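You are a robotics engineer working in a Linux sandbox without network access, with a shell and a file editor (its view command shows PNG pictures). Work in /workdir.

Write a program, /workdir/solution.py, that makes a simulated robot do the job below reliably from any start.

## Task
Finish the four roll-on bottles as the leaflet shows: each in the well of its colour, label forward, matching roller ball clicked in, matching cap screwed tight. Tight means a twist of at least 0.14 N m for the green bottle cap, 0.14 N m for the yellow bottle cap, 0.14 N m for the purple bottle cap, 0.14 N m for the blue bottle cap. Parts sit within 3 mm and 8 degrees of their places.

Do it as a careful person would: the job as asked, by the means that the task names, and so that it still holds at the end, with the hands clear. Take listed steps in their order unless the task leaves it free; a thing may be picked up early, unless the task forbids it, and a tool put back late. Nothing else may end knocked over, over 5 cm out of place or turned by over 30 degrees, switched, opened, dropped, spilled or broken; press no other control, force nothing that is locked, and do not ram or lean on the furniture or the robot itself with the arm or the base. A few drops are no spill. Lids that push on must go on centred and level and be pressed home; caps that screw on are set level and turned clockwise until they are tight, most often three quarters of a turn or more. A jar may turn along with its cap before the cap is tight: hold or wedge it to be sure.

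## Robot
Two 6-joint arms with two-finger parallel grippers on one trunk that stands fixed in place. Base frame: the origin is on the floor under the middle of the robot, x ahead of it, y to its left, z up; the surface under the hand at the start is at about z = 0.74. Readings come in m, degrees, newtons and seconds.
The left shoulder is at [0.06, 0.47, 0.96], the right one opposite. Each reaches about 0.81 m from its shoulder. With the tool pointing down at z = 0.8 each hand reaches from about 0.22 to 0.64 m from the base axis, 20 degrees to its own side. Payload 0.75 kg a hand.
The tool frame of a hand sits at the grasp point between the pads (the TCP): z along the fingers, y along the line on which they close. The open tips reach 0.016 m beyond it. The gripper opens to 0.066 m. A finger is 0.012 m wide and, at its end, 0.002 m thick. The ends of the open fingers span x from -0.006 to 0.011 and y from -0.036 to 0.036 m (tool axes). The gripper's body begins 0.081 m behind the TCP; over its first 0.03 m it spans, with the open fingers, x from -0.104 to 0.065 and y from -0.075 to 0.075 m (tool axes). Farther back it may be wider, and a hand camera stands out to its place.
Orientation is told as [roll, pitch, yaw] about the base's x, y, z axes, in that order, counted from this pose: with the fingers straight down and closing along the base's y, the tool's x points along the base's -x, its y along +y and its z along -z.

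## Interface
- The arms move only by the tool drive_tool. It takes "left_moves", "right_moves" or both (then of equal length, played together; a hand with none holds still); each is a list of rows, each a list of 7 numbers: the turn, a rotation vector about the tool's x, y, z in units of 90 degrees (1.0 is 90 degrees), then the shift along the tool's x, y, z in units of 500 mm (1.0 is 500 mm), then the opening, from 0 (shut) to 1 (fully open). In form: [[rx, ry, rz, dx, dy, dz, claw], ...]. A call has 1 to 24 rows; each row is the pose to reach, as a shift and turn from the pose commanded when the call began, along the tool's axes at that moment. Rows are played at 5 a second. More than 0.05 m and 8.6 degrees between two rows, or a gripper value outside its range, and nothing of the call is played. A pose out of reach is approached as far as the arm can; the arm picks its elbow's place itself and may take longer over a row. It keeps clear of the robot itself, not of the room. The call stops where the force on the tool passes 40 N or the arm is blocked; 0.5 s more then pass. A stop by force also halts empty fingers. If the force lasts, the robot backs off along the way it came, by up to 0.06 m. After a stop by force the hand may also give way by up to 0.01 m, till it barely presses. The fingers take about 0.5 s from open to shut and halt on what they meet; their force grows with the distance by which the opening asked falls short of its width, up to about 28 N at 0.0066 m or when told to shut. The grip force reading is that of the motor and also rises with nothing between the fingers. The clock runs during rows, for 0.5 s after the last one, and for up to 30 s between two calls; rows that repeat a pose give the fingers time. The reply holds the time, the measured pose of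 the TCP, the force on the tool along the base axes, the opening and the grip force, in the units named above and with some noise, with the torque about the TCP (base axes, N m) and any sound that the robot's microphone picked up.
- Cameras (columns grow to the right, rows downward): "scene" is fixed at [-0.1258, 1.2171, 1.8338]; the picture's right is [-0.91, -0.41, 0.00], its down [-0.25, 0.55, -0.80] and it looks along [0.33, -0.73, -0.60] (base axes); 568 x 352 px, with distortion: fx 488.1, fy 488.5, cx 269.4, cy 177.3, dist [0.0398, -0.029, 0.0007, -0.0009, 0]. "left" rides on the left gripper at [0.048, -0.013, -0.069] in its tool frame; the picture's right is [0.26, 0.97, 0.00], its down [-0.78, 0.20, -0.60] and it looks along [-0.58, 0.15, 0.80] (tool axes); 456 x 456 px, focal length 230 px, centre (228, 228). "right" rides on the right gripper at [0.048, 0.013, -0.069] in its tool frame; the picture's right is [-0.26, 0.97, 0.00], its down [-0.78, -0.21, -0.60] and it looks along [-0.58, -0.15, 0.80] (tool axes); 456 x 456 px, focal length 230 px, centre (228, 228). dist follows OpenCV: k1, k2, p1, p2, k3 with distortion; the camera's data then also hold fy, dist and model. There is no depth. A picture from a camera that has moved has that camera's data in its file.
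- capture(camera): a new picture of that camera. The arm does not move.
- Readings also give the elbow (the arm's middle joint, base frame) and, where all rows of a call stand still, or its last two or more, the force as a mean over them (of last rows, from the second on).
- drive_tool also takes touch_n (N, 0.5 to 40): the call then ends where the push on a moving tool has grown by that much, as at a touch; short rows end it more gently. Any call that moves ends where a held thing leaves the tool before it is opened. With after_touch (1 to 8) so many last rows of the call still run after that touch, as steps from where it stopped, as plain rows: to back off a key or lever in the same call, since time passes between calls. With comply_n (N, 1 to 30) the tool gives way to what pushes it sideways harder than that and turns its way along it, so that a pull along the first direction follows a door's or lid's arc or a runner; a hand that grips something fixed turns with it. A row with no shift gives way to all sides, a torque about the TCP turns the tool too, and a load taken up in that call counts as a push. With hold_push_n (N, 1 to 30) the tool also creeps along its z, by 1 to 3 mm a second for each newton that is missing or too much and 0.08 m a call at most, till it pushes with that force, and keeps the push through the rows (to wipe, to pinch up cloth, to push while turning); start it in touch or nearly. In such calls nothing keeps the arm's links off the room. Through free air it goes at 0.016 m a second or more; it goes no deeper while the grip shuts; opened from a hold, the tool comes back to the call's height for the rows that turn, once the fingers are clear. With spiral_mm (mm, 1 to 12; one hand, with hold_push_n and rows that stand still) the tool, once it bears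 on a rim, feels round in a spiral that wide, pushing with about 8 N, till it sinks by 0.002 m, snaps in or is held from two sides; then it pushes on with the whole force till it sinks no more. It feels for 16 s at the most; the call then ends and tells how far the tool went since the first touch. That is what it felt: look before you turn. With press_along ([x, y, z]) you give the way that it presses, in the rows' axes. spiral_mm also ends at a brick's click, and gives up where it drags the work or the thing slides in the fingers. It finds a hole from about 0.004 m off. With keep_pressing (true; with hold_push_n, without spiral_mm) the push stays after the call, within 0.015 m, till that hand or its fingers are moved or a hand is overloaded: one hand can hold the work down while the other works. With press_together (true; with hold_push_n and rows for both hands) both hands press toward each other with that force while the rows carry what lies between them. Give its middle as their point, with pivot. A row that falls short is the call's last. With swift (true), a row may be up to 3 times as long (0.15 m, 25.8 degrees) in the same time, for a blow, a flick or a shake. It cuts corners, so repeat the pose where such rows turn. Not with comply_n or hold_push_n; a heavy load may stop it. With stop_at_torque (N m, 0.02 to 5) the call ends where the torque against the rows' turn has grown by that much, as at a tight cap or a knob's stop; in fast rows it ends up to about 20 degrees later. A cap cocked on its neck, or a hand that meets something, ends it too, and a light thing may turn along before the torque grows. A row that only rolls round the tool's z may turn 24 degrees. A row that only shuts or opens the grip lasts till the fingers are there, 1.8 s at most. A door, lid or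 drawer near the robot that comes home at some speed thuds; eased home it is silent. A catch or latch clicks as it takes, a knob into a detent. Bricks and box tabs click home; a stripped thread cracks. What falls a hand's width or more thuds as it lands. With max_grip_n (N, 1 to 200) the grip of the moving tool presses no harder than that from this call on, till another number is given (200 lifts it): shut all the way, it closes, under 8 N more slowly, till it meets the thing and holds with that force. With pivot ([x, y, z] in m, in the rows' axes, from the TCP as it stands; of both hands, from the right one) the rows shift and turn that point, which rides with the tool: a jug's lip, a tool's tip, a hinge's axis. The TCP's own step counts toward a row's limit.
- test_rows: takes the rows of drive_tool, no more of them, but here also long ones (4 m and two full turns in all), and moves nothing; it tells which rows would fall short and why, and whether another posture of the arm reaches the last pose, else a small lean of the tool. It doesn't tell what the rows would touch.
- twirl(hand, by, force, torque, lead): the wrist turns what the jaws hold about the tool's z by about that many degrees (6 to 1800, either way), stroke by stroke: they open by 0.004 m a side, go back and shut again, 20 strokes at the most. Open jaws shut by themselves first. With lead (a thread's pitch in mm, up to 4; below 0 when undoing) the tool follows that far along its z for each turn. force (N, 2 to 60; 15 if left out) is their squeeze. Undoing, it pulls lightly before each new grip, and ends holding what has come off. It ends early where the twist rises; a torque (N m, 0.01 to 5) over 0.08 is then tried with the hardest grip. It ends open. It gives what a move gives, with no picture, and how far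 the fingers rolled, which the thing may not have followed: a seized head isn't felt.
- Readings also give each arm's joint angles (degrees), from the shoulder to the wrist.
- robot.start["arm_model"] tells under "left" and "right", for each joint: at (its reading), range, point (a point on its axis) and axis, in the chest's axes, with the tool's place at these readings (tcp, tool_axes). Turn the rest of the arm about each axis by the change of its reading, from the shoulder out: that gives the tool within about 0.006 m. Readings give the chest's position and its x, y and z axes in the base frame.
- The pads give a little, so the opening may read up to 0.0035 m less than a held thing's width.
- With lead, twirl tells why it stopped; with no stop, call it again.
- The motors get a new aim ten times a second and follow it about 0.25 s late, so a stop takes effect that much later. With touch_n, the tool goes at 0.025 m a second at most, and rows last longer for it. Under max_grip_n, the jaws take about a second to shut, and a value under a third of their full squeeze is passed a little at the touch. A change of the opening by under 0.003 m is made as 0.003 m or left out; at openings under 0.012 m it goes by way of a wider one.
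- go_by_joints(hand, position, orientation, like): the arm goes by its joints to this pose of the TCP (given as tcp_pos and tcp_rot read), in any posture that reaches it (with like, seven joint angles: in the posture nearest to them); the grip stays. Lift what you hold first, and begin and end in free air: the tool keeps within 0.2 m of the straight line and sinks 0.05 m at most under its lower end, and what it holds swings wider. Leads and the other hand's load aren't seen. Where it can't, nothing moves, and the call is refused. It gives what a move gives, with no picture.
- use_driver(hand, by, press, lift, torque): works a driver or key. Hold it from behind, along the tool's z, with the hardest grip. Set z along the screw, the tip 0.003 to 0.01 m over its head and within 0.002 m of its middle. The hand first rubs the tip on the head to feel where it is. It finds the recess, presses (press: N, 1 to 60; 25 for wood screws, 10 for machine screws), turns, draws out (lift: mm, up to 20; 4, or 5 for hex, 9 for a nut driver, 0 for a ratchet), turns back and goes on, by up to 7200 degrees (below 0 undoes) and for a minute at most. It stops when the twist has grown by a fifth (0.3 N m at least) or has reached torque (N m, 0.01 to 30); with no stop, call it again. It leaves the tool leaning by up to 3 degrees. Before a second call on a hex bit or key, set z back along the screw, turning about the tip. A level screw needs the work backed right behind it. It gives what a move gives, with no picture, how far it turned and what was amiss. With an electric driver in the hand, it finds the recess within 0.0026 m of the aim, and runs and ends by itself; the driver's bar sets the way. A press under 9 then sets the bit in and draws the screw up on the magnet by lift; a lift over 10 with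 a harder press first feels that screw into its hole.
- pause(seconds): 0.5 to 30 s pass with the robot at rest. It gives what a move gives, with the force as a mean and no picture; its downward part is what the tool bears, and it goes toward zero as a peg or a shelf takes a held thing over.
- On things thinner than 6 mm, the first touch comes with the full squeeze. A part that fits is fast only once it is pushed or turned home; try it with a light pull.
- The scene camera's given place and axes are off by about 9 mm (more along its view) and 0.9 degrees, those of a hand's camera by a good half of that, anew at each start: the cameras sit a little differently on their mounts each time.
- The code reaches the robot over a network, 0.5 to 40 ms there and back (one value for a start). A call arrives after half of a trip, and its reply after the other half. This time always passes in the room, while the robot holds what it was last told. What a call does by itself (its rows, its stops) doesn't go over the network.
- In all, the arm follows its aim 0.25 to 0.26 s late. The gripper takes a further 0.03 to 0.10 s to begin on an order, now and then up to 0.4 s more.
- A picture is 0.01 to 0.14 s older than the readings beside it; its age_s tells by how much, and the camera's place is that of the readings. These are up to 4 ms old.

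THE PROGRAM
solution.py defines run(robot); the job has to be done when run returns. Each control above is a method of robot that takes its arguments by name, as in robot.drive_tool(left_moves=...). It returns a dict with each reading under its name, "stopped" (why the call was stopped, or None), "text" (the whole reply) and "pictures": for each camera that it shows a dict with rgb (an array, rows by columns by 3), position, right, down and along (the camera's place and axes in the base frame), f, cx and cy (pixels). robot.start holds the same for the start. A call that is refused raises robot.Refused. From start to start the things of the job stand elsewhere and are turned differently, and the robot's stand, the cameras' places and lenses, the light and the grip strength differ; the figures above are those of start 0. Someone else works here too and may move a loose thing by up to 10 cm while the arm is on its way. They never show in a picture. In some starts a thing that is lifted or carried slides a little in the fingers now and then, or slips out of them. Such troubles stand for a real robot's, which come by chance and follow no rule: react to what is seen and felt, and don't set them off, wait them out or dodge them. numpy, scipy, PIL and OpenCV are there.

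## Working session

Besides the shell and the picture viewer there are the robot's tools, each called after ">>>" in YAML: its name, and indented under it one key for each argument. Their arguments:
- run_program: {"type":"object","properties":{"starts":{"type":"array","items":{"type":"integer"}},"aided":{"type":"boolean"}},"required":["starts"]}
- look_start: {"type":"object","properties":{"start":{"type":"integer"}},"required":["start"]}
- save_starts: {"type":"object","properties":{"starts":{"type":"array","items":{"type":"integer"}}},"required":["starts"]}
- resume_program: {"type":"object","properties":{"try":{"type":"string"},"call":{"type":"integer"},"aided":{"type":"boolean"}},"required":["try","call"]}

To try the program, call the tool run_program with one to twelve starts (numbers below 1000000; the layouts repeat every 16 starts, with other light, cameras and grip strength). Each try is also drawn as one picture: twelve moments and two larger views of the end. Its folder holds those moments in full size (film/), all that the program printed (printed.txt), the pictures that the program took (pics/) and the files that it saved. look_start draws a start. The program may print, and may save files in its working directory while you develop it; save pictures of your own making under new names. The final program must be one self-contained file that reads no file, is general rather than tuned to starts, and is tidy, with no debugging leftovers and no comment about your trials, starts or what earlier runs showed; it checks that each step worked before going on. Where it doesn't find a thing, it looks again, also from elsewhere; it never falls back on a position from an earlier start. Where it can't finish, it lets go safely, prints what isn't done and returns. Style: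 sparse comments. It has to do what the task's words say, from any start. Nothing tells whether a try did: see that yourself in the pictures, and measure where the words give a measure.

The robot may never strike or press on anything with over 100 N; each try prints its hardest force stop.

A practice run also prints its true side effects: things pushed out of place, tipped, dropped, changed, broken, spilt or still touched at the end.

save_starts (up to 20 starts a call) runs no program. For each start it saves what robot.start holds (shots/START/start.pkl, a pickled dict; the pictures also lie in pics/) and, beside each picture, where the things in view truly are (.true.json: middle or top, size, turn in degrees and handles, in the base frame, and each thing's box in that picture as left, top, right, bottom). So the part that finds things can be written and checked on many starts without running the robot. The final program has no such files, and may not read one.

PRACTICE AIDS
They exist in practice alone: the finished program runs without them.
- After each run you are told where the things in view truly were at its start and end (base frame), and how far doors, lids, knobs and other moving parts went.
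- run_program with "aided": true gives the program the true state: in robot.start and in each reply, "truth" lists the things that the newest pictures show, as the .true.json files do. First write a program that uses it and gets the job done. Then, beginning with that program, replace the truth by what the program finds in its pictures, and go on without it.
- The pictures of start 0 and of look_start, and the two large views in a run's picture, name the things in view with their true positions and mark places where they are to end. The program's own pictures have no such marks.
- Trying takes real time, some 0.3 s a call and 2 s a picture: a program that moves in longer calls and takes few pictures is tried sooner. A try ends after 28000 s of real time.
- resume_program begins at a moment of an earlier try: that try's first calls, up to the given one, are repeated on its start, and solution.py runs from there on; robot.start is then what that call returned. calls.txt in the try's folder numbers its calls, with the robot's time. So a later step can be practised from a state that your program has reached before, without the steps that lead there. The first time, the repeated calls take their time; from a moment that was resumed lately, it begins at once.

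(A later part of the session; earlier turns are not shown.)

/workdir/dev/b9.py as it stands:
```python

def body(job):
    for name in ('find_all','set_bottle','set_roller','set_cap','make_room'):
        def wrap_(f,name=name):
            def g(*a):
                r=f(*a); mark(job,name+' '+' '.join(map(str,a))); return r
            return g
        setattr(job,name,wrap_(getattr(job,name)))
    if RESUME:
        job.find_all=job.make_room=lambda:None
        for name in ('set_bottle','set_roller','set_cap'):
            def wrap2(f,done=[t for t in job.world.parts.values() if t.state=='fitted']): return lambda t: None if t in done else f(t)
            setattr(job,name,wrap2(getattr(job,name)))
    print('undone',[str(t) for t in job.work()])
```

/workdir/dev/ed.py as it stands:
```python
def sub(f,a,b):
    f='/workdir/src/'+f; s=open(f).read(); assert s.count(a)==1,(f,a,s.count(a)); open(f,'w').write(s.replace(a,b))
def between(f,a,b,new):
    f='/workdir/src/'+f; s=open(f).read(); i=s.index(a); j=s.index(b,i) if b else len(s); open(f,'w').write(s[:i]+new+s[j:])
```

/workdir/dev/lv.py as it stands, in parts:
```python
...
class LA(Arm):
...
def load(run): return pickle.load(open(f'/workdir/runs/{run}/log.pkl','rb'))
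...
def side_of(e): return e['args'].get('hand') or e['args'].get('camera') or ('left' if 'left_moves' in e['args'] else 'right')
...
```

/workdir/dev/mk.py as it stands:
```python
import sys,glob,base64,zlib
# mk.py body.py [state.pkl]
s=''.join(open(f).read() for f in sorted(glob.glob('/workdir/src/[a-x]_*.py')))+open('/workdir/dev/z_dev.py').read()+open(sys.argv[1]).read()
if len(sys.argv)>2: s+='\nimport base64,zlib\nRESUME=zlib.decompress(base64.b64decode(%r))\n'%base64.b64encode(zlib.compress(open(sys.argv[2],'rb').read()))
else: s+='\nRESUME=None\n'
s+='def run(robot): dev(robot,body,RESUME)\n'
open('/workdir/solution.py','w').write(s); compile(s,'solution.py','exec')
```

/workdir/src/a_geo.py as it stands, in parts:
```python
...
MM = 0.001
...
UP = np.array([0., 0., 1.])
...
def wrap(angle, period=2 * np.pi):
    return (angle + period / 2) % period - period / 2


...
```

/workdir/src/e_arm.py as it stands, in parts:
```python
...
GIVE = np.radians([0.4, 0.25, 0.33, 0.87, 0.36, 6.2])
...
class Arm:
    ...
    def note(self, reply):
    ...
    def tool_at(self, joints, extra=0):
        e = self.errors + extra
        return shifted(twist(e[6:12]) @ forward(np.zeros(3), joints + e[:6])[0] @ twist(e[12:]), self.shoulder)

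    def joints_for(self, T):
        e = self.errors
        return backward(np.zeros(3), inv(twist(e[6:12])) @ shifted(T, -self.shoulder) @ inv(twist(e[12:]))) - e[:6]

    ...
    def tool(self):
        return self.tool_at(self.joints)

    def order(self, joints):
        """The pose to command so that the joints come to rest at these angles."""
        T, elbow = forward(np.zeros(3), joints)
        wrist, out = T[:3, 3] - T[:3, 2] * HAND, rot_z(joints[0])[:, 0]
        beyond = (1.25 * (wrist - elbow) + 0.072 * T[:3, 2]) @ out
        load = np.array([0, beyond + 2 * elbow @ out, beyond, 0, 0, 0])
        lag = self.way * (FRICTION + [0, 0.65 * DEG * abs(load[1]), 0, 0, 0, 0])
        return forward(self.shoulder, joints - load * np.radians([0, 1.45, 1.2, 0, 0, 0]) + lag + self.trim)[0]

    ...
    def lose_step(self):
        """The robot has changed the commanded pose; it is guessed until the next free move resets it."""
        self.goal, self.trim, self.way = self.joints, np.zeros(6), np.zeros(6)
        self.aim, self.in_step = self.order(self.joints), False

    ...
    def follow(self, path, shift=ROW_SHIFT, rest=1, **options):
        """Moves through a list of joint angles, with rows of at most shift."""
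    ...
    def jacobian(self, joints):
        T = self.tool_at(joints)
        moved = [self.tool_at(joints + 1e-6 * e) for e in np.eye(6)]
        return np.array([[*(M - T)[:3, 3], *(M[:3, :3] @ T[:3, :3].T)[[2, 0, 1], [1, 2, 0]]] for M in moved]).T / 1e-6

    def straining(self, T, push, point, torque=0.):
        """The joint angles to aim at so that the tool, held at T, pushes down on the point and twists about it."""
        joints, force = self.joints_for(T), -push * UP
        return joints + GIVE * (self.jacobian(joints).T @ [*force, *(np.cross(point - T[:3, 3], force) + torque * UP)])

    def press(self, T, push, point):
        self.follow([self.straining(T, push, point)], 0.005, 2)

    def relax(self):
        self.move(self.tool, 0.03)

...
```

```bash
cd /workdir; cat > dev/t34.py <<'E'
exec(open('/workdir/dev/lv.py').read().split("if __name__")[0])
np.set_printoptions(precision=1)
# screwing summary: true angle after each stroke, torque, stop
for run in sys.argv[1:]:
    L=load(run); print(run); line=''; cur=None; prev=None; tot=0; order=[]; last=''
    for i,e in enumerate(L):
        for k,(state,T) in e['things'].items():
            if state=='fitted' and k not in order: order.append(k)
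        st='/'.join(x.split(':')[0] for x in e['stack'])
        if '/screw/' not in st or e['name']!='drive_tool' or 'travel' in st: continue
        s=side_of(e); A=LA(s,e['arms'][s]); A.note(e['reply']); new=order[-1]
        if new!=cur:
            if line: print(line)
            line='  %s: #%d %s lean %.0f '%(new,e['n'],s[0],np.degrees(np.arccos(-A.tool[2,2]))); cur=new; prev=None; tot=0
        T={t['name']:t for t in e['reply'].get('truth') or []}; c=T.get(cur.split()[0]+' bottle cap')
        if c:
            if prev is not None: tot+=wrap(prev-c['yaw']-60,360)+60
            prev=c['yaw']
        if 'twist_cap/follow' in st:
            d=(A.tool-A.tool_at(A.goal))[:3,3]/MM; stp=e['reply']['stopped'] or ''
            line+=' %s:%.0f%s'%('%.0f'%tot if c else '?',A.torque[2]*100,'' if not stp else '!r%s'%stp.split()[3] if 'torque' in stp else '[%s]'%stp[10:60])
        if 'screw/open_to' in st and 'twist_cap/relax' in last: line+='(%.0f)'%tot
        last=st
    print(line)
E
python3 dev/t34.py 018_start36; python3 - <<'E'
import pickle
L=pickle.load(open('/workdir/runs/018_start36/log.pkl','rb'))
print([e['reply']['stopped'] for e in L if e['reply'].get('stopped')][:2])
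E
python3 dev/lv.py 018_start36 425 450
```

```text
018_start36
  green cap: #412 l lean 0  156:3 311:2 467:4 622:3 715:3!r15(715) 716:-13!r3(717)
  yellow cap: #503 l lean 0  156:3 312:4 467:3 623:3 717:-4!r15(717) 718:-15!r3(719)
  purple cap: #582 l lean 10  149:-3 296:7 445:7 595:7 720:-11!r21(719) 718:-13!r3(719)
  blue cap: #671 r lean 0  156:6 311:6 466:1 623:0 718:-14!r19(718) 717:-16!r3(719)
['stopped in row 15 (left hand): the torque grew by the amount asked; the commanded pose is now the measured one', 'stopped in row 3 (left hand): the torque grew by the amount asked; the commanded pose is now the measured one']
425 l <lambda>/set_cap/screw/twist_cap 24 t638 p [446.  123.9  99.5] err [0.2 0.3 0.5] 0.5 F [ 3.2 -2.1 -0.1] Tz 0.04 w23.6 g27 
426 l <lambda>/set_cap/screw/open_to 1 t640 p [445.9 124.   99.6] err [0.1 0.4 0.6] 0.5 F [-3.   2.9  0.1] Tz 0.02 w37.6 g0 
427 l <lambda>/set_cap/screw 21 t644 p [445.1 129.4  99.2] err [ 0.1  0.1 -0.8] 0.3 F [ 5.8 -5.  -2.2] Tz 0.02 w37.6 g0 
428 l <lambda>/set_cap/screw/move 2 t646 p [444.5 131.   99.4] err [-0.2  1.6 -0.6] 0.2 F [ 7.2 -4.8 -2.3] Tz 0.01 w37.6 g0 
429 l <lambda>/set_cap/screw/open_to 1 t646 p [444.2 131.   99.5] err [-0.5  1.7 -0.5] 0.4 F [ 7.1 -5.1 -1. ] Tz 0.02 w23.9 g27 
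430 l <lambda>/set_cap/screw/twist_cap 24 t652 p [446.2 122.3  98.4] err [ 0.4 -1.3  0.6] 0.9 F [ 4.7 -4.8 -0.3] Tz 0.03 w23.9 g27 
431 l <lambda>/set_cap/screw/open_to 1 t654 p [445.7 122.7  98.6] err [ 0.  -0.9  0.8] 0.8 F [-2.8  2.1 -0.3] Tz -0.02 w38.0 g0 
432 l <lambda>/set_cap/screw 21 t658 p [444.9 128.9  98.4] err [-0.1 -0.4 -0.4] 0.3 F [ 5.3 -4.7 -1.8] Tz -0.01 w38.0 g0 
433 l <lambda>/set_cap/screw/move 2 t659 p [444.4 130.4  98.4] err [-0.3  1.1 -0.4] 0.2 F [ 7.1 -5.9 -1.7] Tz 0.01 w38.0 g0 
434 l <lambda>/set_cap/screw/open_to 1 t660 p [444.2 130.6  98.5] err [-0.5  1.3 -0.3] 0.2 F [ 7.5 -5.6 -1.1] Tz 0.03 w23.9 g26 
435 l <lambda>/set_cap/screw/twist_cap 24 t664 p [449.  126.4  98.1] err [3.3 2.8 1. ] 63.1 F [-3.3  3.2  0. ] Tz 0.03 w23.9 g28 stopped in row 15 (left hand): the torque grew by the amount asked; the commanded pose is now the measured one
436 r <lambda>/set_cap/screw/twist_cap 0 t666 p [ 266.7 -451.4  279.6] err [-3.4 -1.2 -0.4] 0.4 F [ 0.3  0.5 -0.5] Tz 0.03 w34.9 g0 
437 l <lambda>/set_cap/screw/twist_cap/relax/move 2 t667 p [449.1 126.4  98.3] err [0.  0.2 0.1] 0.0 F [-4.1  1.9 -0.4] Tz -0.01 w23.9 g27 
438 l <lambda>/set_cap/screw/open_to 1 t668 p [449.4 126.   98. ] err [ 0.3 -0.2 -0.2] 0.3 F [ 2.9 -2.1  0. ] Tz 0.00 w38.0 g0 
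439 l <lambda>/set_cap/screw 13 t671 p [444.6 130.   94.4] err [-0.3  0.6 -3.7] 0.4 F [ 4.9 -5.1 -2.4] Tz 0.00 w38.0 g0 
440 l <lambda>/set_cap/screw/move 2 t672 p [443.9 131.5  94.2] err [-0.8  2.2 -3.9] 0.5 F [ 6.8 -5.5 -0.9] Tz 0.00 w38.0 g0 
441 l <lambda>/set_cap/screw/open_to 1 t673 p [443.5 131.7  94.2] err [-1.2  2.4 -3.9] 0.5 F [ 8.3 -5.1 -0.6] Tz -0.02 w23.9 g27 
442 l <lambda>/set_cap/screw/twist_cap 5 t674 p [444.6 131.   94.6] err [-1.5  2.  -2.5] 22.1 F [-2.   0.6  0.1] Tz -0.13 w23.9 g27 stopped in row 3 (left hand): the torque grew by the amount asked; the commanded pose is now the measured one
443 r <lambda>/set_cap/screw/twist_cap 0 t675 p [ 266.7 -451.4  279.7] err [-3.4 -1.2 -0.3] 0.4 F [ 0.1  0.3 -0.6] Tz 0.01 w34.9 g0 
444 l <lambda>/set_cap/screw/twist_cap/relax/move 2 t676 p [444.5 131.   94.6] err [-0.1  0.2 -0. ] 0.0 F [-2.1  1.4 -0.3] Tz -0.10 w23.9 g27 
445 l <lambda>/set_cap/screw/open_to 1 t677 p [444.3 131.3  93.2] err [-0.3  0.5 -1.4] 0.5 F [ 3.2 -4.5 -0.2] Tz 0.00 w38.0 g0 
446 l <lambda>/set_cap/screw/move 3 t678 p [442.7 132.3 130.8] err [-1.7  1.2 -2.4] 0.7 F [-0.3  0.1 -3.2] Tz -0.03 w38.0 g0 
447 l a>/set_cap/inspect/from_front/look_at/travel 2 t679 p [443.1 132.1 146.3] err [-1.3  1.  -3.7] 0.9 F [ 0.3 -0.2 -2.7] Tz 0.02 w65.9 g0 
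448 l nspect/from_front/look_at/travel/regain_step 0 t680 p [444.1 131.9 149.1] err [-0.3  0.9 -0.9] 0.1 F [ 1.1 -0.6 -3.4] Tz 0.02 w65.9 g0 
449 l a>/set_cap/inspect/from_front/look_at/travel 19 t684 p [425.1 139.9 121.7] err [-0.4  0.6 -0.6] 0.2 F [ 2.  -0.9  1.1] Tz 0.12 w65.9 g0 
450 LOOK left <lambda>/set_cap/inspect/from_front/look_at/look
```

```bash
cd /workdir; cat > dev/t41.py <<'E'
# error some calls after a stop, and what order() had added
exec(open('/workdir/dev/lv.py').read().split("if __name__")[0])
np.set_printoptions(precision=1,suppress=True)
for run in sys.argv[1:]:
    L=load(run)
    for i,e in enumerate(L):
        if e['reply'].get('stopped'):
            s=side_of(e); A=LA(s,e['arms'][s]); A.note(e['reply']); A.way=A.trim=np.zeros(6); add=(A.order(A.joints)-A.read)[:3,3]/MM; out=[]
            for x in L[i+2:i+8]:
                if x['name']=='go_by_joints' or x['reply'].get('stopped'): break
                if x['name']=='drive_tool' and not x['arms'][s]['trim'].any():
                    B=LA(s,x['arms'][s]); B.note(x['reply']); out.append((B.tool-B.tool_at(B.goal))[:3,3]/MM)
            print(e['n'],e['reply']['stopped'][28:50],'added',add,'errs',*out[-2:])
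E
python3 dev/t41.py 018_start36 017_start33; python3 dev/t41.py 016_start36 | head -8; python3 - <<'E'
import pickle
L=pickle.load(open('/workdir/runs/018_start36/log.pkl','rb'))
print([t for t in L[-3]['reply']['truth'] if 'cap' in t['name']][:1])
E
```

```text
435 ): the torque grew by  added [ 3.5 -3.1 13. ] errs [-0.3  0.6 -3.7] [-0.8  2.2 -3.9]
442 : the torque grew by t added [ 3.5 -3.1 12.7] errs [-1.7  1.2 -2.4] [-1.3  1.  -3.7]
526 ): the torque grew by  added [ 3.2 -3.4 14.8] errs [-1.5 -0.5 -2.7] [-2.1  0.4 -4.2]
533 : the torque grew by t added [ 3.3 -3.4 14.9] errs [-1.1  0.6 -2.9] [-1.2  0.2 -4.1]
605 ): the torque grew by  added [ 3.1 -3.3 16.8] errs [-2.1  1.2 -2.8] [-1.3  1.3 -2.9]
612 : the torque grew by t added [ 2.7 -3.6 16.8] errs [-0.4 -0.1 -6. ] [-1.4  0.9 -8. ]
694 d): the torque grew by added [ 3.   3.4 16.5] errs [-1.5  0.3 -4.1] [-1.8  0.1 -3.7]
701 ): the torque grew by  added [ 3.   3.4 16.2] errs [-0.8 -0.4 -2.3] [-0.8 -0.4 -2.3]
74 ): it sank and bears a added [ 4.1 -3.9 16.5] errs [-0.   0.1 -0. ] [-0.5  0.9 -5.7]
85 ): it sank and bears a added [ 4.1 -3.9 16.7] errs [-0.1  0.1  0. ] [-1.3  1.1 -5.5]
122 ): it sank and bears a added [ 4.1 -3.9 16.7] errs [-0.1  0.1  0. ] [-0.2  0.5 -2.7]
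134 ): it sank and bears a added [ 4.1 -3.9 16.6] errs [-0.1  0.1  0. ] [ 0.1  0.6 -6.6]
144 ): it sank and bears a added [ 4.1 -3.9 16.6] errs [-0.1  0.2  0.1] [-1.5  0.6 -4.6]
468 : the held thing left  added [ 3.3 -3.  13.2] errs [-0.7 -0.5 -0.2] [-0.9  1.4 -5. ]
479 : the held thing left  added [ 3.4 -3.1 12.9] errs [-5.1 -3.9 -0.1] [ 0.6 -0.1 -2.9]
490 : the held thing left  added [ 3.4 -3.1 12.9] errs [-3.8 -3.5  0. ] [-0.6 -0.1 -3.1]
501 : the held thing left  added [ 3.4 -3.1 12.9] errs [-2.2 -1.9 -0.1] [-0.9 -1.  -3. ]
512 : the held thing left  added [ 3.4 -3.1 12.9] errs [ 0.1 -0.4 -3.6] [ 1.7 -0.6 -2.3]
625 ): the held thing left added [ 3.2 -3.2 14.8] errs [-0.6  0.9 -2.7] [-2.4 -0.6 -3.4]
639 ): the held thing left added [ 3.2 -3.2 14.7] errs [-3.6 -2.2 -5.3] [-3.4 -3.1 -4. ]
652 ): the held thing left added [ 3.3 -3.2 14.8] errs [-2.6 -0.6 -4.5] [-2.9 -1.3 -2.7]
[{'name': 'green bottle cap', 'centre': [0.445, 0.127, 0.825], 'size': [0.025, 0.025, 0.033], 'yaw': -159.0, 'tilt': 0, 'foot_top_z': [0.809, 0.842]}]
```

```bash
cd /workdir; cat > /tmp/e.py <<'E'
exec(open('/workdir/dev/ed.py').read())
sub('e_arm.py',"def order(self, joints):","def order(self, joints, sag=1.):")
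sub('e_arm.py',"joints - load * np.radians([0, 1.45, 1.2, 0, 0, 0])","joints - sag * load * SAG")
sub('e_arm.py',"GIVE = ","SAG = np.radians([0, 1.45, 1.2, 0, 0, 0])\nGIVE = ")
sub('e_arm.py',"self.order(self.joints), False","self.order(self.joints, 0.77), False")
sub('e_arm.py','''    def straining(self, T, push, point, torque=0.):
        """The joint angles to aim at so that the tool, held at T, pushes down on the point and twists about it."""
        joints, force = self.joints_for(T), -push * UP
        return joints + GIVE * (self.jacobian(joints).T @ [*force, *(np.cross(point - T[:3, 3], force) + torque * UP)])

    def press(self, T, push, point):
        self.follow([self.straining(T, push, point)], 0.005, 2)
''','''    def press(self, T, push, point):
        """Strains the joints so that the tool, held at T, pushes straight down on the point."""
        joints, force = self.joints_for(T), -push * UP
        self.follow([joints + GIVE * (self.jacobian(joints).T @ [*force, *np.cross(point - T[:3, 3], force)])], 0.005, 2)
''')
E
python3 /tmp/e.py; python3 dev/mk.py dev/b9.py
```

```text
(no output)
```

>>> run_program:
  starts: [40,41,42,43,44,45,46,47]
  aided: true

```text
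start 40: the program ran to its end; ended at 1147 s after 677 calls; force stops 0; side effects: none; picture: runs/019_start40/film.png
truly, at the start (base frame, m): bottle rack middle [0.517, -0.023, 0.756], turned -91.0 degrees; green roll-on bottle middle [0.585, 0.262, 0.777], turned 81.0 degrees; yellow roll-on bottle middle [0.448, 0.281, 0.777], turned -87.0 degrees; purple roll-on bottle middle [0.34, 0.198, 0.777], turned 39.0 degrees; blue roll-on bottle middle [0.436, 0.049, 0.777], turned -111.0 degrees; green roller ball insert middle [0.359, 0.072, 0.748], turned 125.0 degrees; green bottle cap middle [0.594, -0.269, 0.752], turned -129.0 degrees; yellow roller ball insert middle [0.496, 0.184, 0.749], turned -87.0 degrees; yellow bottle cap middle [0.451, -0.233, 0.752], turned -177.0 degrees; purple roller ball insert middle [0.395, 0.26, 0.749], turned -15.0 degrees; purple bottle cap middle [0.519, -0.212, 0.752], turned 45.0 degrees; blue roller ball insert middle [0.52, 0.27, 0.748], turned 123.0 degrees; blue bottle cap middle [0.364, -0.046, 0.752], turned -10.0 degrees; warmer chimney middle [0.39, -0.37, 0.767], turned -90.0 degrees; brass collar middle [0.485, -0.335, 0.747], turned -90.0 degrees; roller holder middle [0.625, 0.01, 0.746], turned -90.0 degrees
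truly, at the end (base frame, m): bottle rack middle [0.517, -0.023, 0.756], turned -91.0 degrees; green roll-on bottle middle [0.524, 0.059, 0.787], turned -90.0 degrees; yellow roll-on bottle middle [0.523, 0.004, 0.787], turned -90.0 degrees; purple roll-on bottle middle [0.523, -0.051, 0.787], turned -92.0 degrees; blue roll-on bottle middle [0.522, -0.106, 0.787], turned -90.0 degrees; green bottle cap middle [0.524, 0.059, 0.825], turned 159.0 degrees; yellow bottle cap middle [0.523, 0.004, 0.825], turned -171.0 degrees; purple roller ball insert middle [0.523, -0.051, 0.828], turned 146.0 degrees; purple bottle cap middle [0.523, -0.051, 0.825], turned -180.0 degrees; blue roller ball insert middle [0.522, -0.106, 0.828], turned 165.0 degrees; blue bottle cap middle [0.522, -0.106, 0.825], turned -178.0 degrees; warmer chimney middle [0.39, -0.37, 0.767], turned -90.0 degrees; tea light middle [0.38, -0.46, 0.748], turned -90.0 degrees; warmer base middle [0.5, -0.44, 0.747], turned -90.0 degrees; brass collar middle [0.485, -0.335, 0.747], turned -90.0 degrees; melting cup middle [0.59, -0.365, 0.762], turned -90.0 degrees
=find_all 48 =make_room 48 =gb 80 [#115 in row 10 (right hand): it sank and bears again, or is held fr] =yb 123 [#159 in row 10 (right hand): it sank and bears again, or is held fr] =pb 167 [#188 in row 10 (right hand): it sank and bears again, or is held fr] =bb 196 =gr 225 =yr 254 [#275 in row 10 (left hand): it sank and bears again, or is held fro] =pr 283 =br 312 =gc 412 =yc 511 =pc 601 =bc 676 undone []

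start 41: the program ran to its end; ended at 1358 s after 800 calls; force stops 0; side effects: none; picture: runs/019_start41/film.png
truly, at the start (base frame, m): bottle rack middle [0.411, 0.003, 0.756], turned 176.0 degrees; green roll-on bottle middle [0.403, 0.241, 0.777], turned -118.0 degrees; yellow roll-on bottle middle [0.289, 0.169, 0.777], turned -68.0 degrees; purple roll-on bottle middle [0.377, -0.093, 0.777], turned 152.0 degrees; blue roll-on bottle middle [0.566, 0.225, 0.777], turned -90.0 degrees; green roller ball insert middle [0.546, 0.135, 0.748], turned 161.0 degrees; green bottle cap middle [0.427, -0.236, 0.752], turned 47.0 degrees; yellow roller ball insert middle [0.498, -0.272, 0.749], turned -50.0 degrees; yellow bottle cap middle [0.31, -0.095, 0.752], turned -98.0 degrees; purple roller ball insert middle [0.422, 0.115, 0.749], turned -93.0 degrees; purple bottle cap middle [0.534, -0.208, 0.752], turned -44.0 degrees; blue roller ball insert middle [0.461, -0.086, 0.748], turned 100.0 degrees; blue bottle cap middle [0.55, -0.263, 0.752], turned -23.0 degrees; warmer chimney middle [0.34, -0.42, 0.767], turned -90.0 degrees; brass collar middle [0.435, -0.385, 0.747], turned -90.0 degrees; melting cup middle [0.54, -0.415, 0.762], turned -90.0 degrees
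truly, at the end (base frame, m): bottle rack middle [0.411, 0.003, 0.756], turned 176.0 degrees; green roll-on bottle middle [0.493, -0.01, 0.787], turned 176.0 degrees; yellow roll-on bottle middle [0.438, -0.006, 0.787], turned 176.0 degrees; purple roll-on bottle middle [0.383, -0.001, 0.787], turned 178.0 degrees; blue roll-on bottle middle [0.328, 0.002, 0.787], turned 178.0 degrees; green roller ball insert middle [0.546, 0.135, 0.748], turned 161.0 degrees; green bottle cap middle [0.427, -0.236, 0.752], turned 47.0 degrees; yellow roller ball insert middle [0.498, -0.272, 0.749], turned -50.0 degrees; yellow bottle cap middle [0.31, -0.095, 0.752], turned -98.0 degrees; purple bottle cap middle [0.383, -0.001, 0.826], turned -78.0 degrees; blue bottle cap middle [0.328, 0.002, 0.825], turned -100.0 degrees; warmer chimney middle [0.34, -0.42, 0.767], turned -90.0 degrees; tea light middle [0.33, -0.51, 0.748], turned -90.0 degrees; brass collar middle [0.435, -0.385, 0.747], turned -90.0 degrees; warmer base middle [0.45, -0.49, 0.747], turned -90.0 degrees; melting cup middle [0.54, -0.415, 0.762], turned -90.0 degrees
=find_all 48 =make_room 48 the green bottle does not sit right
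the green bottle cannot be found
the green bottle cannot be found
the green bottle cannot be found
the green bottle cannot be found
the yellow bottle does not sit right
the yellow bottle cannot be found
the yellow bottle cannot be found
the yellow bottle cannot be found
the yellow bottle cannot be found
=pb 524 =bb 553 =pr 598 =br 641 =pc 724 =bc 799 undone ['green bottle', 'yellow bottle', 'green roller', 'yellow roller', 'green cap', 'yellow cap']

start 42: the program ran to its end; ended at 1103 s after 671 calls; force stops 0; side effects: none; picture: runs/019_start42/film.png
truly, at the start (base frame, m): bottle rack middle [0.523, 0.107, 0.756], turned -97.0 degrees; green roll-on bottle middle [0.406, -0.031, 0.777], turned 6.0 degrees; yellow roll-on bottle middle [0.369, 0.041, 0.777], turned 40.0 degrees; purple roll-on bottle middle [0.634, 0.264, 0.777], turned 145.0 degrees; blue roll-on bottle middle [0.576, 0.316, 0.777], turned -66.0 degrees; green roller ball insert middle [0.371, 0.257, 0.748], turned 94.0 degrees; green bottle cap middle [0.384, -0.222, 0.752], turned -30.0 degrees; yellow roller ball insert middle [0.384, 0.176, 0.749], turned 76.0 degrees; yellow bottle cap middle [0.398, -0.097, 0.752], turned 140.0 degrees; purple roller ball insert middle [0.539, -0.196, 0.749], turned -149.0 degrees; purple bottle cap middle [0.482, -0.102, 0.752], turned -167.0 degrees; blue roller ball insert middle [0.321, -0.013, 0.748], turned -154.0 degrees; blue bottle cap middle [0.434, 0.165, 0.752], turned 79.0 degrees; warmer chimney middle [0.39, -0.32, 0.767], turned -90.0 degrees; roller holder middle [0.625, 0.06, 0.746], turned -90.0 degrees; brass collar middle [0.485, -0.285, 0.747], turned -90.0 degrees
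truly, at the end (base frame, m): bottle rack middle [0.522, 0.108, 0.756], turned -96.0 degrees; green roll-on bottle middle [0.537, 0.19, 0.787], turned -94.0 degrees; yellow roll-on bottle middle [0.531, 0.135, 0.787], turned -95.0 degrees; purple roll-on bottle middle [0.525, 0.08, 0.787], turned -95.0 degrees; blue roll-on bottle middle [0.519, 0.026, 0.787], turned -95.0 degrees; green bottle cap middle [0.537, 0.19, 0.825], turned -153.0 degrees; yellow bottle cap middle [0.531, 0.135, 0.825], turned 176.0 degrees; purple bottle cap middle [0.525, 0.08, 0.825], turned 167.0 degrees; blue bottle cap middle [0.519, 0.026, 0.825], turned 179.0 degrees; tea light middle [0.38, -0.41, 0.748], turned -90.0 degrees; warmer chimney middle [0.39, -0.32, 0.767], turned -90.0 degrees; warmer base middle [0.5, -0.39, 0.747], turned -90.0 degrees; brass collar middle [0.485, -0.285, 0.747], turned -90.0 degrees; melting cup middle [0.59, -0.315, 0.762], turned -90.0 degrees; melting cup lid middle [0.615, -0.41, 0.755], turned -90.0 degrees
=find_all 48 =make_room 48 =gb 78 =yb 110 =pb 155 [#174 in row 10 (left hand): it sank and bears again, or is held fro] =bb 182 =gr 209 =yr 235 =pr 280 =br 309 =gc 401 =yc 492 =pc 586 =bc 670 undone []

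start 43: the program ran to its end; ended at 1026 s after 607 calls; force stops 0; side effects: none; picture: runs/019_start43/film.png
truly, at the start (base frame, m): bottle rack middle [0.504, 0.06, 0.756], turned -90.0 degrees; green roll-on bottle middle [0.493, 0.233, 0.777], turned 127.0 degrees; yellow roll-on bottle middle [0.34, 0.235, 0.777], turned 22.0 degrees; purple roll-on bottle middle [0.395, 0.091, 0.777], turned 95.0 degrees; blue roll-on bottle middle [0.568, 0.213, 0.777], turned -86.0 degrees; green roller ball insert middle [0.576, 0.04, 0.748], turned 27.0 degrees; green bottle cap middle [0.521, -0.197, 0.752], turned -165.0 degrees; yellow roller ball insert middle [0.331, 0.096, 0.749], turned 149.0 degrees; yellow bottle cap middle [0.374, -0.067, 0.752], turned 10.0 degrees; purple roller ball insert middle [0.577, -0.063, 0.749], turned -60.0 degrees; purple bottle cap middle [0.54, -0.119, 0.752], turned -134.0 degrees; blue roller ball insert middle [0.505, 0.3, 0.749], turned -69.0 degrees; blue bottle cap middle [0.348, 0.017, 0.752], turned -160.0 degrees; warmer chimney middle [0.39, -0.32, 0.767], turned -90.0 degrees; brass collar middle [0.485, -0.285, 0.747], turned -90.0 degrees; tea light middle [0.38, -0.41, 0.748], turned -90.0 degrees
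truly, at the end (base frame, m): bottle rack middle [0.504, 0.06, 0.756], turned -90.0 degrees; green roll-on bottle middle [0.51, 0.142, 0.787], turned -90.0 degrees; yellow roll-on bottle middle [0.51, 0.087, 0.787], turned -90.0 degrees; purple roll-on bottle middle [0.511, 0.033, 0.787], turned -90.0 degrees; blue roll-on bottle middle [0.51, -0.022, 0.787], turned -90.0 degrees; green roller ball insert middle [0.576, 0.04, 0.748], turned 27.0 degrees; green bottle cap middle [0.521, -0.197, 0.752], turned -165.0 degrees; yellow bottle cap middle [0.51, 0.087, 0.825], turned -146.0 degrees; purple bottle cap middle [0.511, 0.033, 0.825], turned 172.0 degrees; blue bottle cap middle [0.51, -0.022, 0.825], turned 167.0 degrees; tea light middle [0.38, -0.41, 0.748], turned -90.0 degrees; warmer chimney middle [0.39, -0.32, 0.767], turned -90.0 degrees; warmer base middle [0.5, -0.39, 0.747], turned -90.0 degrees; brass collar middle [0.485, -0.285, 0.747], turned -90.0 degrees; melting cup middle [0.59, -0.315, 0.762], turned -90.0 degrees; melting cup lid middle [0.615, -0.41, 0.755], turned -90.0 degrees
=find_all 48 =make_room 63 [#85 in row 10 (left hand): it sank and bears again, or is held fro] =gb 93 [#113 in row 10 (left hand): it sank and bears again, or is held fro] =yb 121 [#144 in row 10 (left hand): it sank and bears again, or is held fro] =pb 152 =bb 199 no way to reach the green roller
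no way to reach the green roller
no way to reach the green roller
no way to reach the green roller
no way to reach the green roller
=yr 243 =pr 296 =br 344 =yc 419 =pc 519 =bc 606 undone ['green roller', 'green cap']

start 44: the program ran to its end; ended at 1708 s after 1021 calls; force stops 0; side effects: none; picture: runs/019_start44/film.png
truly, at the start (base frame, m): bottle rack middle [0.494, -0.014, 0.756], turned 98.0 degrees; green roll-on bottle middle [0.587, 0.114, 0.777], turned 104.0 degrees; yellow roll-on bottle middle [0.355, 0.203, 0.777], turned -13.0 degrees; purple roll-on bottle middle [0.484, 0.222, 0.777], turned -144.0 degrees; blue roll-on bottle middle [0.564, 0.228, 0.777], turned 111.0 degrees; green roller ball insert middle [0.363, -0.231, 0.748], turned 94.0 degrees; yellow roller ball insert middle [0.473, 0.159, 0.749], turned 40.0 degrees; yellow bottle cap middle [0.463, -0.243, 0.752], turned -95.0 degrees; purple roller ball insert middle [0.455, -0.181, 0.749], turned 10.0 degrees; purple bottle cap middle [0.542, -0.196, 0.752], turned -68.0 degrees; blue roller ball insert middle [0.56, -0.275, 0.748], turned -139.0 degrees; blue bottle cap middle [0.381, -0.176, 0.752], turned -124.0 degrees; warmer chimney middle [0.39, -0.42, 0.767], turned -90.0 degrees; brass collar middle [0.485, -0.385, 0.747], turned -90.0 degrees; melting cup middle [0.59, -0.415, 0.762], turned -90.0 degrees; warmer base middle [0.5, -0.49, 0.747], turned -90.0 degrees
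truly, at the end (base frame, m): bottle rack middle [0.494, -0.013, 0.756], turned 98.0 degrees; green roll-on bottle middle [0.499, -0.096, 0.787], turned 98.0 degrees; yellow roll-on bottle middle [0.492, -0.042, 0.787], turned 98.0 degrees; purple roll-on bottle middle [0.484, 0.013, 0.787], turned 98.0 degrees; blue roll-on bottle middle [0.477, 0.067, 0.787], turned 98.0 degrees; green bottle cap middle [0.499, -0.096, 0.825], turned 160.0 degrees; yellow roller ball insert middle [0.492, -0.042, 0.828], turned 161.0 degrees; yellow bottle cap middle [0.463, -0.243, 0.752], turned -95.0 degrees; purple bottle cap middle [0.484, 0.013, 0.825], turned 164.0 degrees; blue bottle cap middle [0.477, 0.067, 0.826], turned -161.0 degrees; warmer chimney middle [0.39, -0.42, 0.767], turned -90.0 degrees; tea light middle [0.38, -0.51, 0.748], turned -90.0 degrees; brass collar middle [0.485, -0.385, 0.747], turned -90.0 degrees; warmer base middle [0.5, -0.49, 0.747], turned -90.0 degrees; melting cup middle [0.59, -0.415, 0.762], turned -90.0 degrees; melting cup lid middle [0.615, -0.51, 0.755], turned -90.0 degrees
=find_all 48 =make_room 48 =gb 107 [#131 in row 10 (left hand): it sank and bears again, or is held fro] [#148 in row 10 (left hand): it sank and bears again, or is held fro] [#166 in row 10 (left hand): it sank and bears again, or is held fro] the yellow bottle cannot be found
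=yb 221 =pb 249 =bb 283 the fingers missed the green roller
the green roller has moved
the green roller cannot be found
=gr 394 the yellow roller has fallen
no way to reach the yellow roller
no way to reach the yellow roller
no way to reach the yellow roller
no way to reach the yellow roller
the purple roller cannot be found
=pr 553 =br 580 the green cap cannot be found
the green cap cannot be found
=gc 739 the purple cap cannot be found
the purple cap cannot be found
=pc 941 =bc 1020 undone ['yellow roller', 'yellow cap']

start 45: the program ran to its end; ended at 1090 s after 638 calls; force stops 0; side effects: none; picture: runs/019_start45/film.png
truly, at the start (base frame, m): bottle rack middle [0.453, 0.06, 0.756], turned -93.0 degrees; green roll-on bottle middle [0.514, 0.238, 0.777], turned 156.0 degrees; yellow roll-on bottle middle [0.34, 0.268, 0.777], turned -85.0 degrees; purple roll-on bottle middle [0.281, 0.049, 0.777], turned 85.0 degrees; blue roll-on bottle middle [0.61, 0.29, 0.777], turned 155.0 degrees; green roller ball insert middle [0.377, 0.327, 0.748], turned -156.0 degrees; green bottle cap middle [0.585, -0.079, 0.752], turned 90.0 degrees; yellow roller ball insert middle [0.5, 0.307, 0.749], turned 113.0 degrees; yellow bottle cap middle [0.297, -0.066, 0.752], turned -39.0 degrees; purple roller ball insert middle [0.361, -0.103, 0.749], turned -148.0 degrees; purple bottle cap middle [0.444, -0.197, 0.752], turned 152.0 degrees; blue roller ball insert middle [0.361, -0.041, 0.748], turned 105.0 degrees; blue bottle cap middle [0.331, 0.126, 0.752], turned -64.0 degrees; warmer chimney middle [0.34, -0.32, 0.767], turned -90.0 degrees; brass collar middle [0.435, -0.285, 0.747], turned -90.0 degrees; roller holder middle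 [0.575, 0.06, 0.746], turned -90.0 degrees
truly, at the end (base frame, m): bottle rack middle [0.453, 0.06, 0.756], turned -93.0 degrees; green roll-on bottle middle [0.464, 0.142, 0.787], turned -92.0 degrees; yellow roll-on bottle middle [0.461, 0.088, 0.787], turned -94.0 degrees; purple roll-on bottle middle [0.458, 0.032, 0.787], turned -92.0 degrees; blue roll-on bottle middle [0.454, -0.022, 0.787], turned -93.0 degrees; green bottle cap middle [0.464, 0.142, 0.825], turned -169.0 degrees; yellow bottle cap middle [0.461, 0.088, 0.825], turned -162.0 degrees; purple bottle cap middle [0.458, 0.032, 0.825], turned -156.0 degrees; blue bottle cap middle [0.454, -0.022, 0.825], turned 161.0 degrees; tea light middle [0.33, -0.41, 0.748], turned -90.0 degrees; warmer chimney middle [0.34, -0.32, 0.767], turned -90.0 degrees; warmer base middle [0.45, -0.39, 0.747], turned -90.0 degrees; brass collar middle [0.435, -0.285, 0.747], turned -90.0 degrees; melting cup middle [0.54, -0.315, 0.762], turned -90.0 degrees; melting cup lid middle [0.565, -0.41, 0.755], turned -90.0 degrees
=find_all 48 =make_room 48 [#68 in row 10 (left hand): it sank and bears again, or is held fro] =gb 76 =yb 108 =pb 139 =bb 192 =gr 220 =yr 246 =pr 274 =br 316 =gc 408 =yc 484 =pc 556 =bc 637 undone []

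start 46: the program ran to its end; ended at 1195 s after 686 calls; force stops 2, the hardest at 46 N; side effects: none; picture: runs/019_start46/film.png
truly, at the start (base frame, m): bottle rack middle [0.342, 0.095, 0.756], turned -32.0 degrees; green roll-on bottle middle [0.236, 0.237, 0.777], turned 84.0 degrees; yellow roll-on bottle middle [0.615, 0.387, 0.777], turned 163.0 degrees; purple roll-on bottle middle [0.339, 0.234, 0.777], turned 57.0 degrees; blue roll-on bottle middle [0.303, 0.302, 0.777], turned -137.0 degrees; green roller ball insert middle [0.576, 0.295, 0.748], turned 78.0 degrees; green bottle cap middle [0.478, 0.25, 0.752], turned 156.0 degrees; yellow roller ball insert middle [0.419, 0.326, 0.749], turned 174.0 degrees; yellow bottle cap middle [0.399, -0.079, 0.752], turned 79.0 degrees; purple roller ball insert middle [0.399, 0.253, 0.749], turned 115.0 degrees; purple bottle cap middle [0.337, -0.057, 0.752], turned -40.0 degrees; blue roller ball insert middle [0.451, -0.071, 0.748], turned -4.0 degrees; blue bottle cap middle [0.394, -0.138, 0.752], turned 50.0 degrees; warmer chimney middle [0.29, -0.27, 0.767], turned -90.0 degrees; brass collar middle [0.385, -0.235, 0.747], turned -90.0 degrees; roller holder middle [0.525, 0.11, 0.746], turned -90.0 degrees
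truly, at the end (base frame, m): bottle rack middle [0.342, 0.095, 0.756], turned -32.0 degrees; green roll-on bottle middle [0.275, 0.144, 0.787], turned -30.0 degrees; yellow roll-on bottle middle [0.322, 0.115, 0.787], turned -31.0 degrees; purple roll-on bottle middle [0.369, 0.086, 0.787], turned -33.0 degrees; blue roll-on bottle middle [0.416, 0.057, 0.787], turned -33.0 degrees; green bottle cap middle [0.275, 0.144, 0.825], turned 59.0 degrees; yellow bottle cap middle [0.322, 0.115, 0.825], turned -86.0 degrees; purple bottle cap middle [0.369, 0.086, 0.825], turned -88.0 degrees; blue bottle cap middle [0.416, 0.057, 0.825], turned -15.0 degrees; tea light middle [0.28, -0.36, 0.748], turned -90.0 degrees; warmer chimney middle [0.29, -0.27, 0.767], turned -90.0 degrees; warmer base middle [0.4, -0.34, 0.747], turned -90.0 degrees; brass collar middle [0.385, -0.235, 0.747], turned -90.0 degrees; melting cup lid middle [0.515, -0.36, 0.755], turned -90.0 degrees; warmer leaflet middle [0.684, -0.45, 0.873], turned -90.0 degrees
=find_all 48 =make_room 48 =gb 80 =yb 114 [#135 in row 10 (left hand): it sank and bears again, or is held fro] =pb 143 [#165 in row 10 (left hand): it sank and bears again, or is held fro] =bb 173 =gr 218 the yellow roller has moved
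=yr 249 =pr 276 [#316 in row 3 (right hand): the force on the tool passed its limit ] stopped in row 3 (right hand): the force on the tool passed its limit at 43 N (the readings are from after the stop); the commanded pose is now the measured one
[#326 in row 3 (right hand): the force on the tool passed its limit ] stopped in row 3 (right hand): the force on the tool passed its limit at 46 N (the readings are from after the stop); the commanded pose is now the measured one
=br 346 =gc 437 =yc 516 =pc 590 the blue cap has moved
=bc 685 undone []

start 47: the program ran to its end; ended at 1211 s after 726 calls; force stops 0; side effects: none; picture: runs/019_start47/film.png
truly, at the start (base frame, m): bottle rack middle [0.377, 0.026, 0.756], turned 115.0 degrees; green roll-on bottle middle [0.4, 0.276, 0.777], turned 178.0 degrees; yellow roll-on bottle middle [0.569, 0.164, 0.777], turned 24.0 degrees; purple roll-on bottle middle [0.317, 0.209, 0.777], turned -76.0 degrees; blue roll-on bottle middle [0.502, 0.259, 0.777], turned -72.0 degrees; green roller ball insert middle [0.386, 0.178, 0.748], turned -150.0 degrees; green bottle cap middle [0.502, 0.102, 0.752], turned -151.0 degrees; yellow roller ball insert middle [0.472, 0.196, 0.749], turned -51.0 degrees; yellow bottle cap middle [0.51, -0.18, 0.752], turned -178.0 degrees; purple roller ball insert middle [0.495, -0.032, 0.749], turned 55.0 degrees; purple bottle cap middle [0.358, -0.248, 0.752], turned -120.0 degrees; blue roller ball insert middle [0.576, -0.15, 0.748], turned 101.0 degrees; blue bottle cap middle [0.427, -0.237, 0.752], turned 60.0 degrees; warmer chimney middle [0.34, -0.37, 0.767], turned -90.0 degrees; brass collar middle [0.435, -0.335, 0.747], turned -90.0 degrees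; roller holder middle [0.575, 0.01, 0.746], turned -90.0 degrees
truly, at the end (base frame, m): bottle rack middle [0.377, 0.026, 0.756], turned 115.0 degrees; green roll-on bottle middle [0.406, -0.051, 0.787], turned 114.0 degrees; yellow roll-on bottle middle [0.383, -0.001, 0.787], turned 116.0 degrees; purple roll-on bottle middle [0.36, 0.049, 0.787], turned 116.0 degrees; blue roll-on bottle middle [0.337, 0.099, 0.787], turned 114.0 degrees; green bottle cap middle [0.406, -0.051, 0.825], turned 168.0 degrees; yellow bottle cap middle [0.383, -0.001, 0.825], turned -157.0 degrees; purple bottle cap middle [0.36, 0.049, 0.825], turned -169.0 degrees; blue bottle cap middle [0.337, 0.099, 0.825], turned -157.0 degrees; warmer chimney middle [0.34, -0.37, 0.767], turned -90.0 degrees; tea light middle [0.33, -0.46, 0.748], turned -90.0 degrees; warmer base middle [0.45, -0.44, 0.747], turned -90.0 degrees; brass collar middle [0.435, -0.335, 0.747], turned -90.0 degrees; melting cup middle [0.54, -0.365, 0.762], turned -90.0 degrees; melting cup lid middle [0.565, -0.46, 0.755], turned -90.0 degrees
=find_all 48 =make_room 48 =gb 79 =yb 107 =pb 139 =bb 170 the green roller cannot be found
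=gr 258 =yr 285 =pr 327 =br 372 =gc 462 =yc 554 =pc 631 =bc 725 undone []
```

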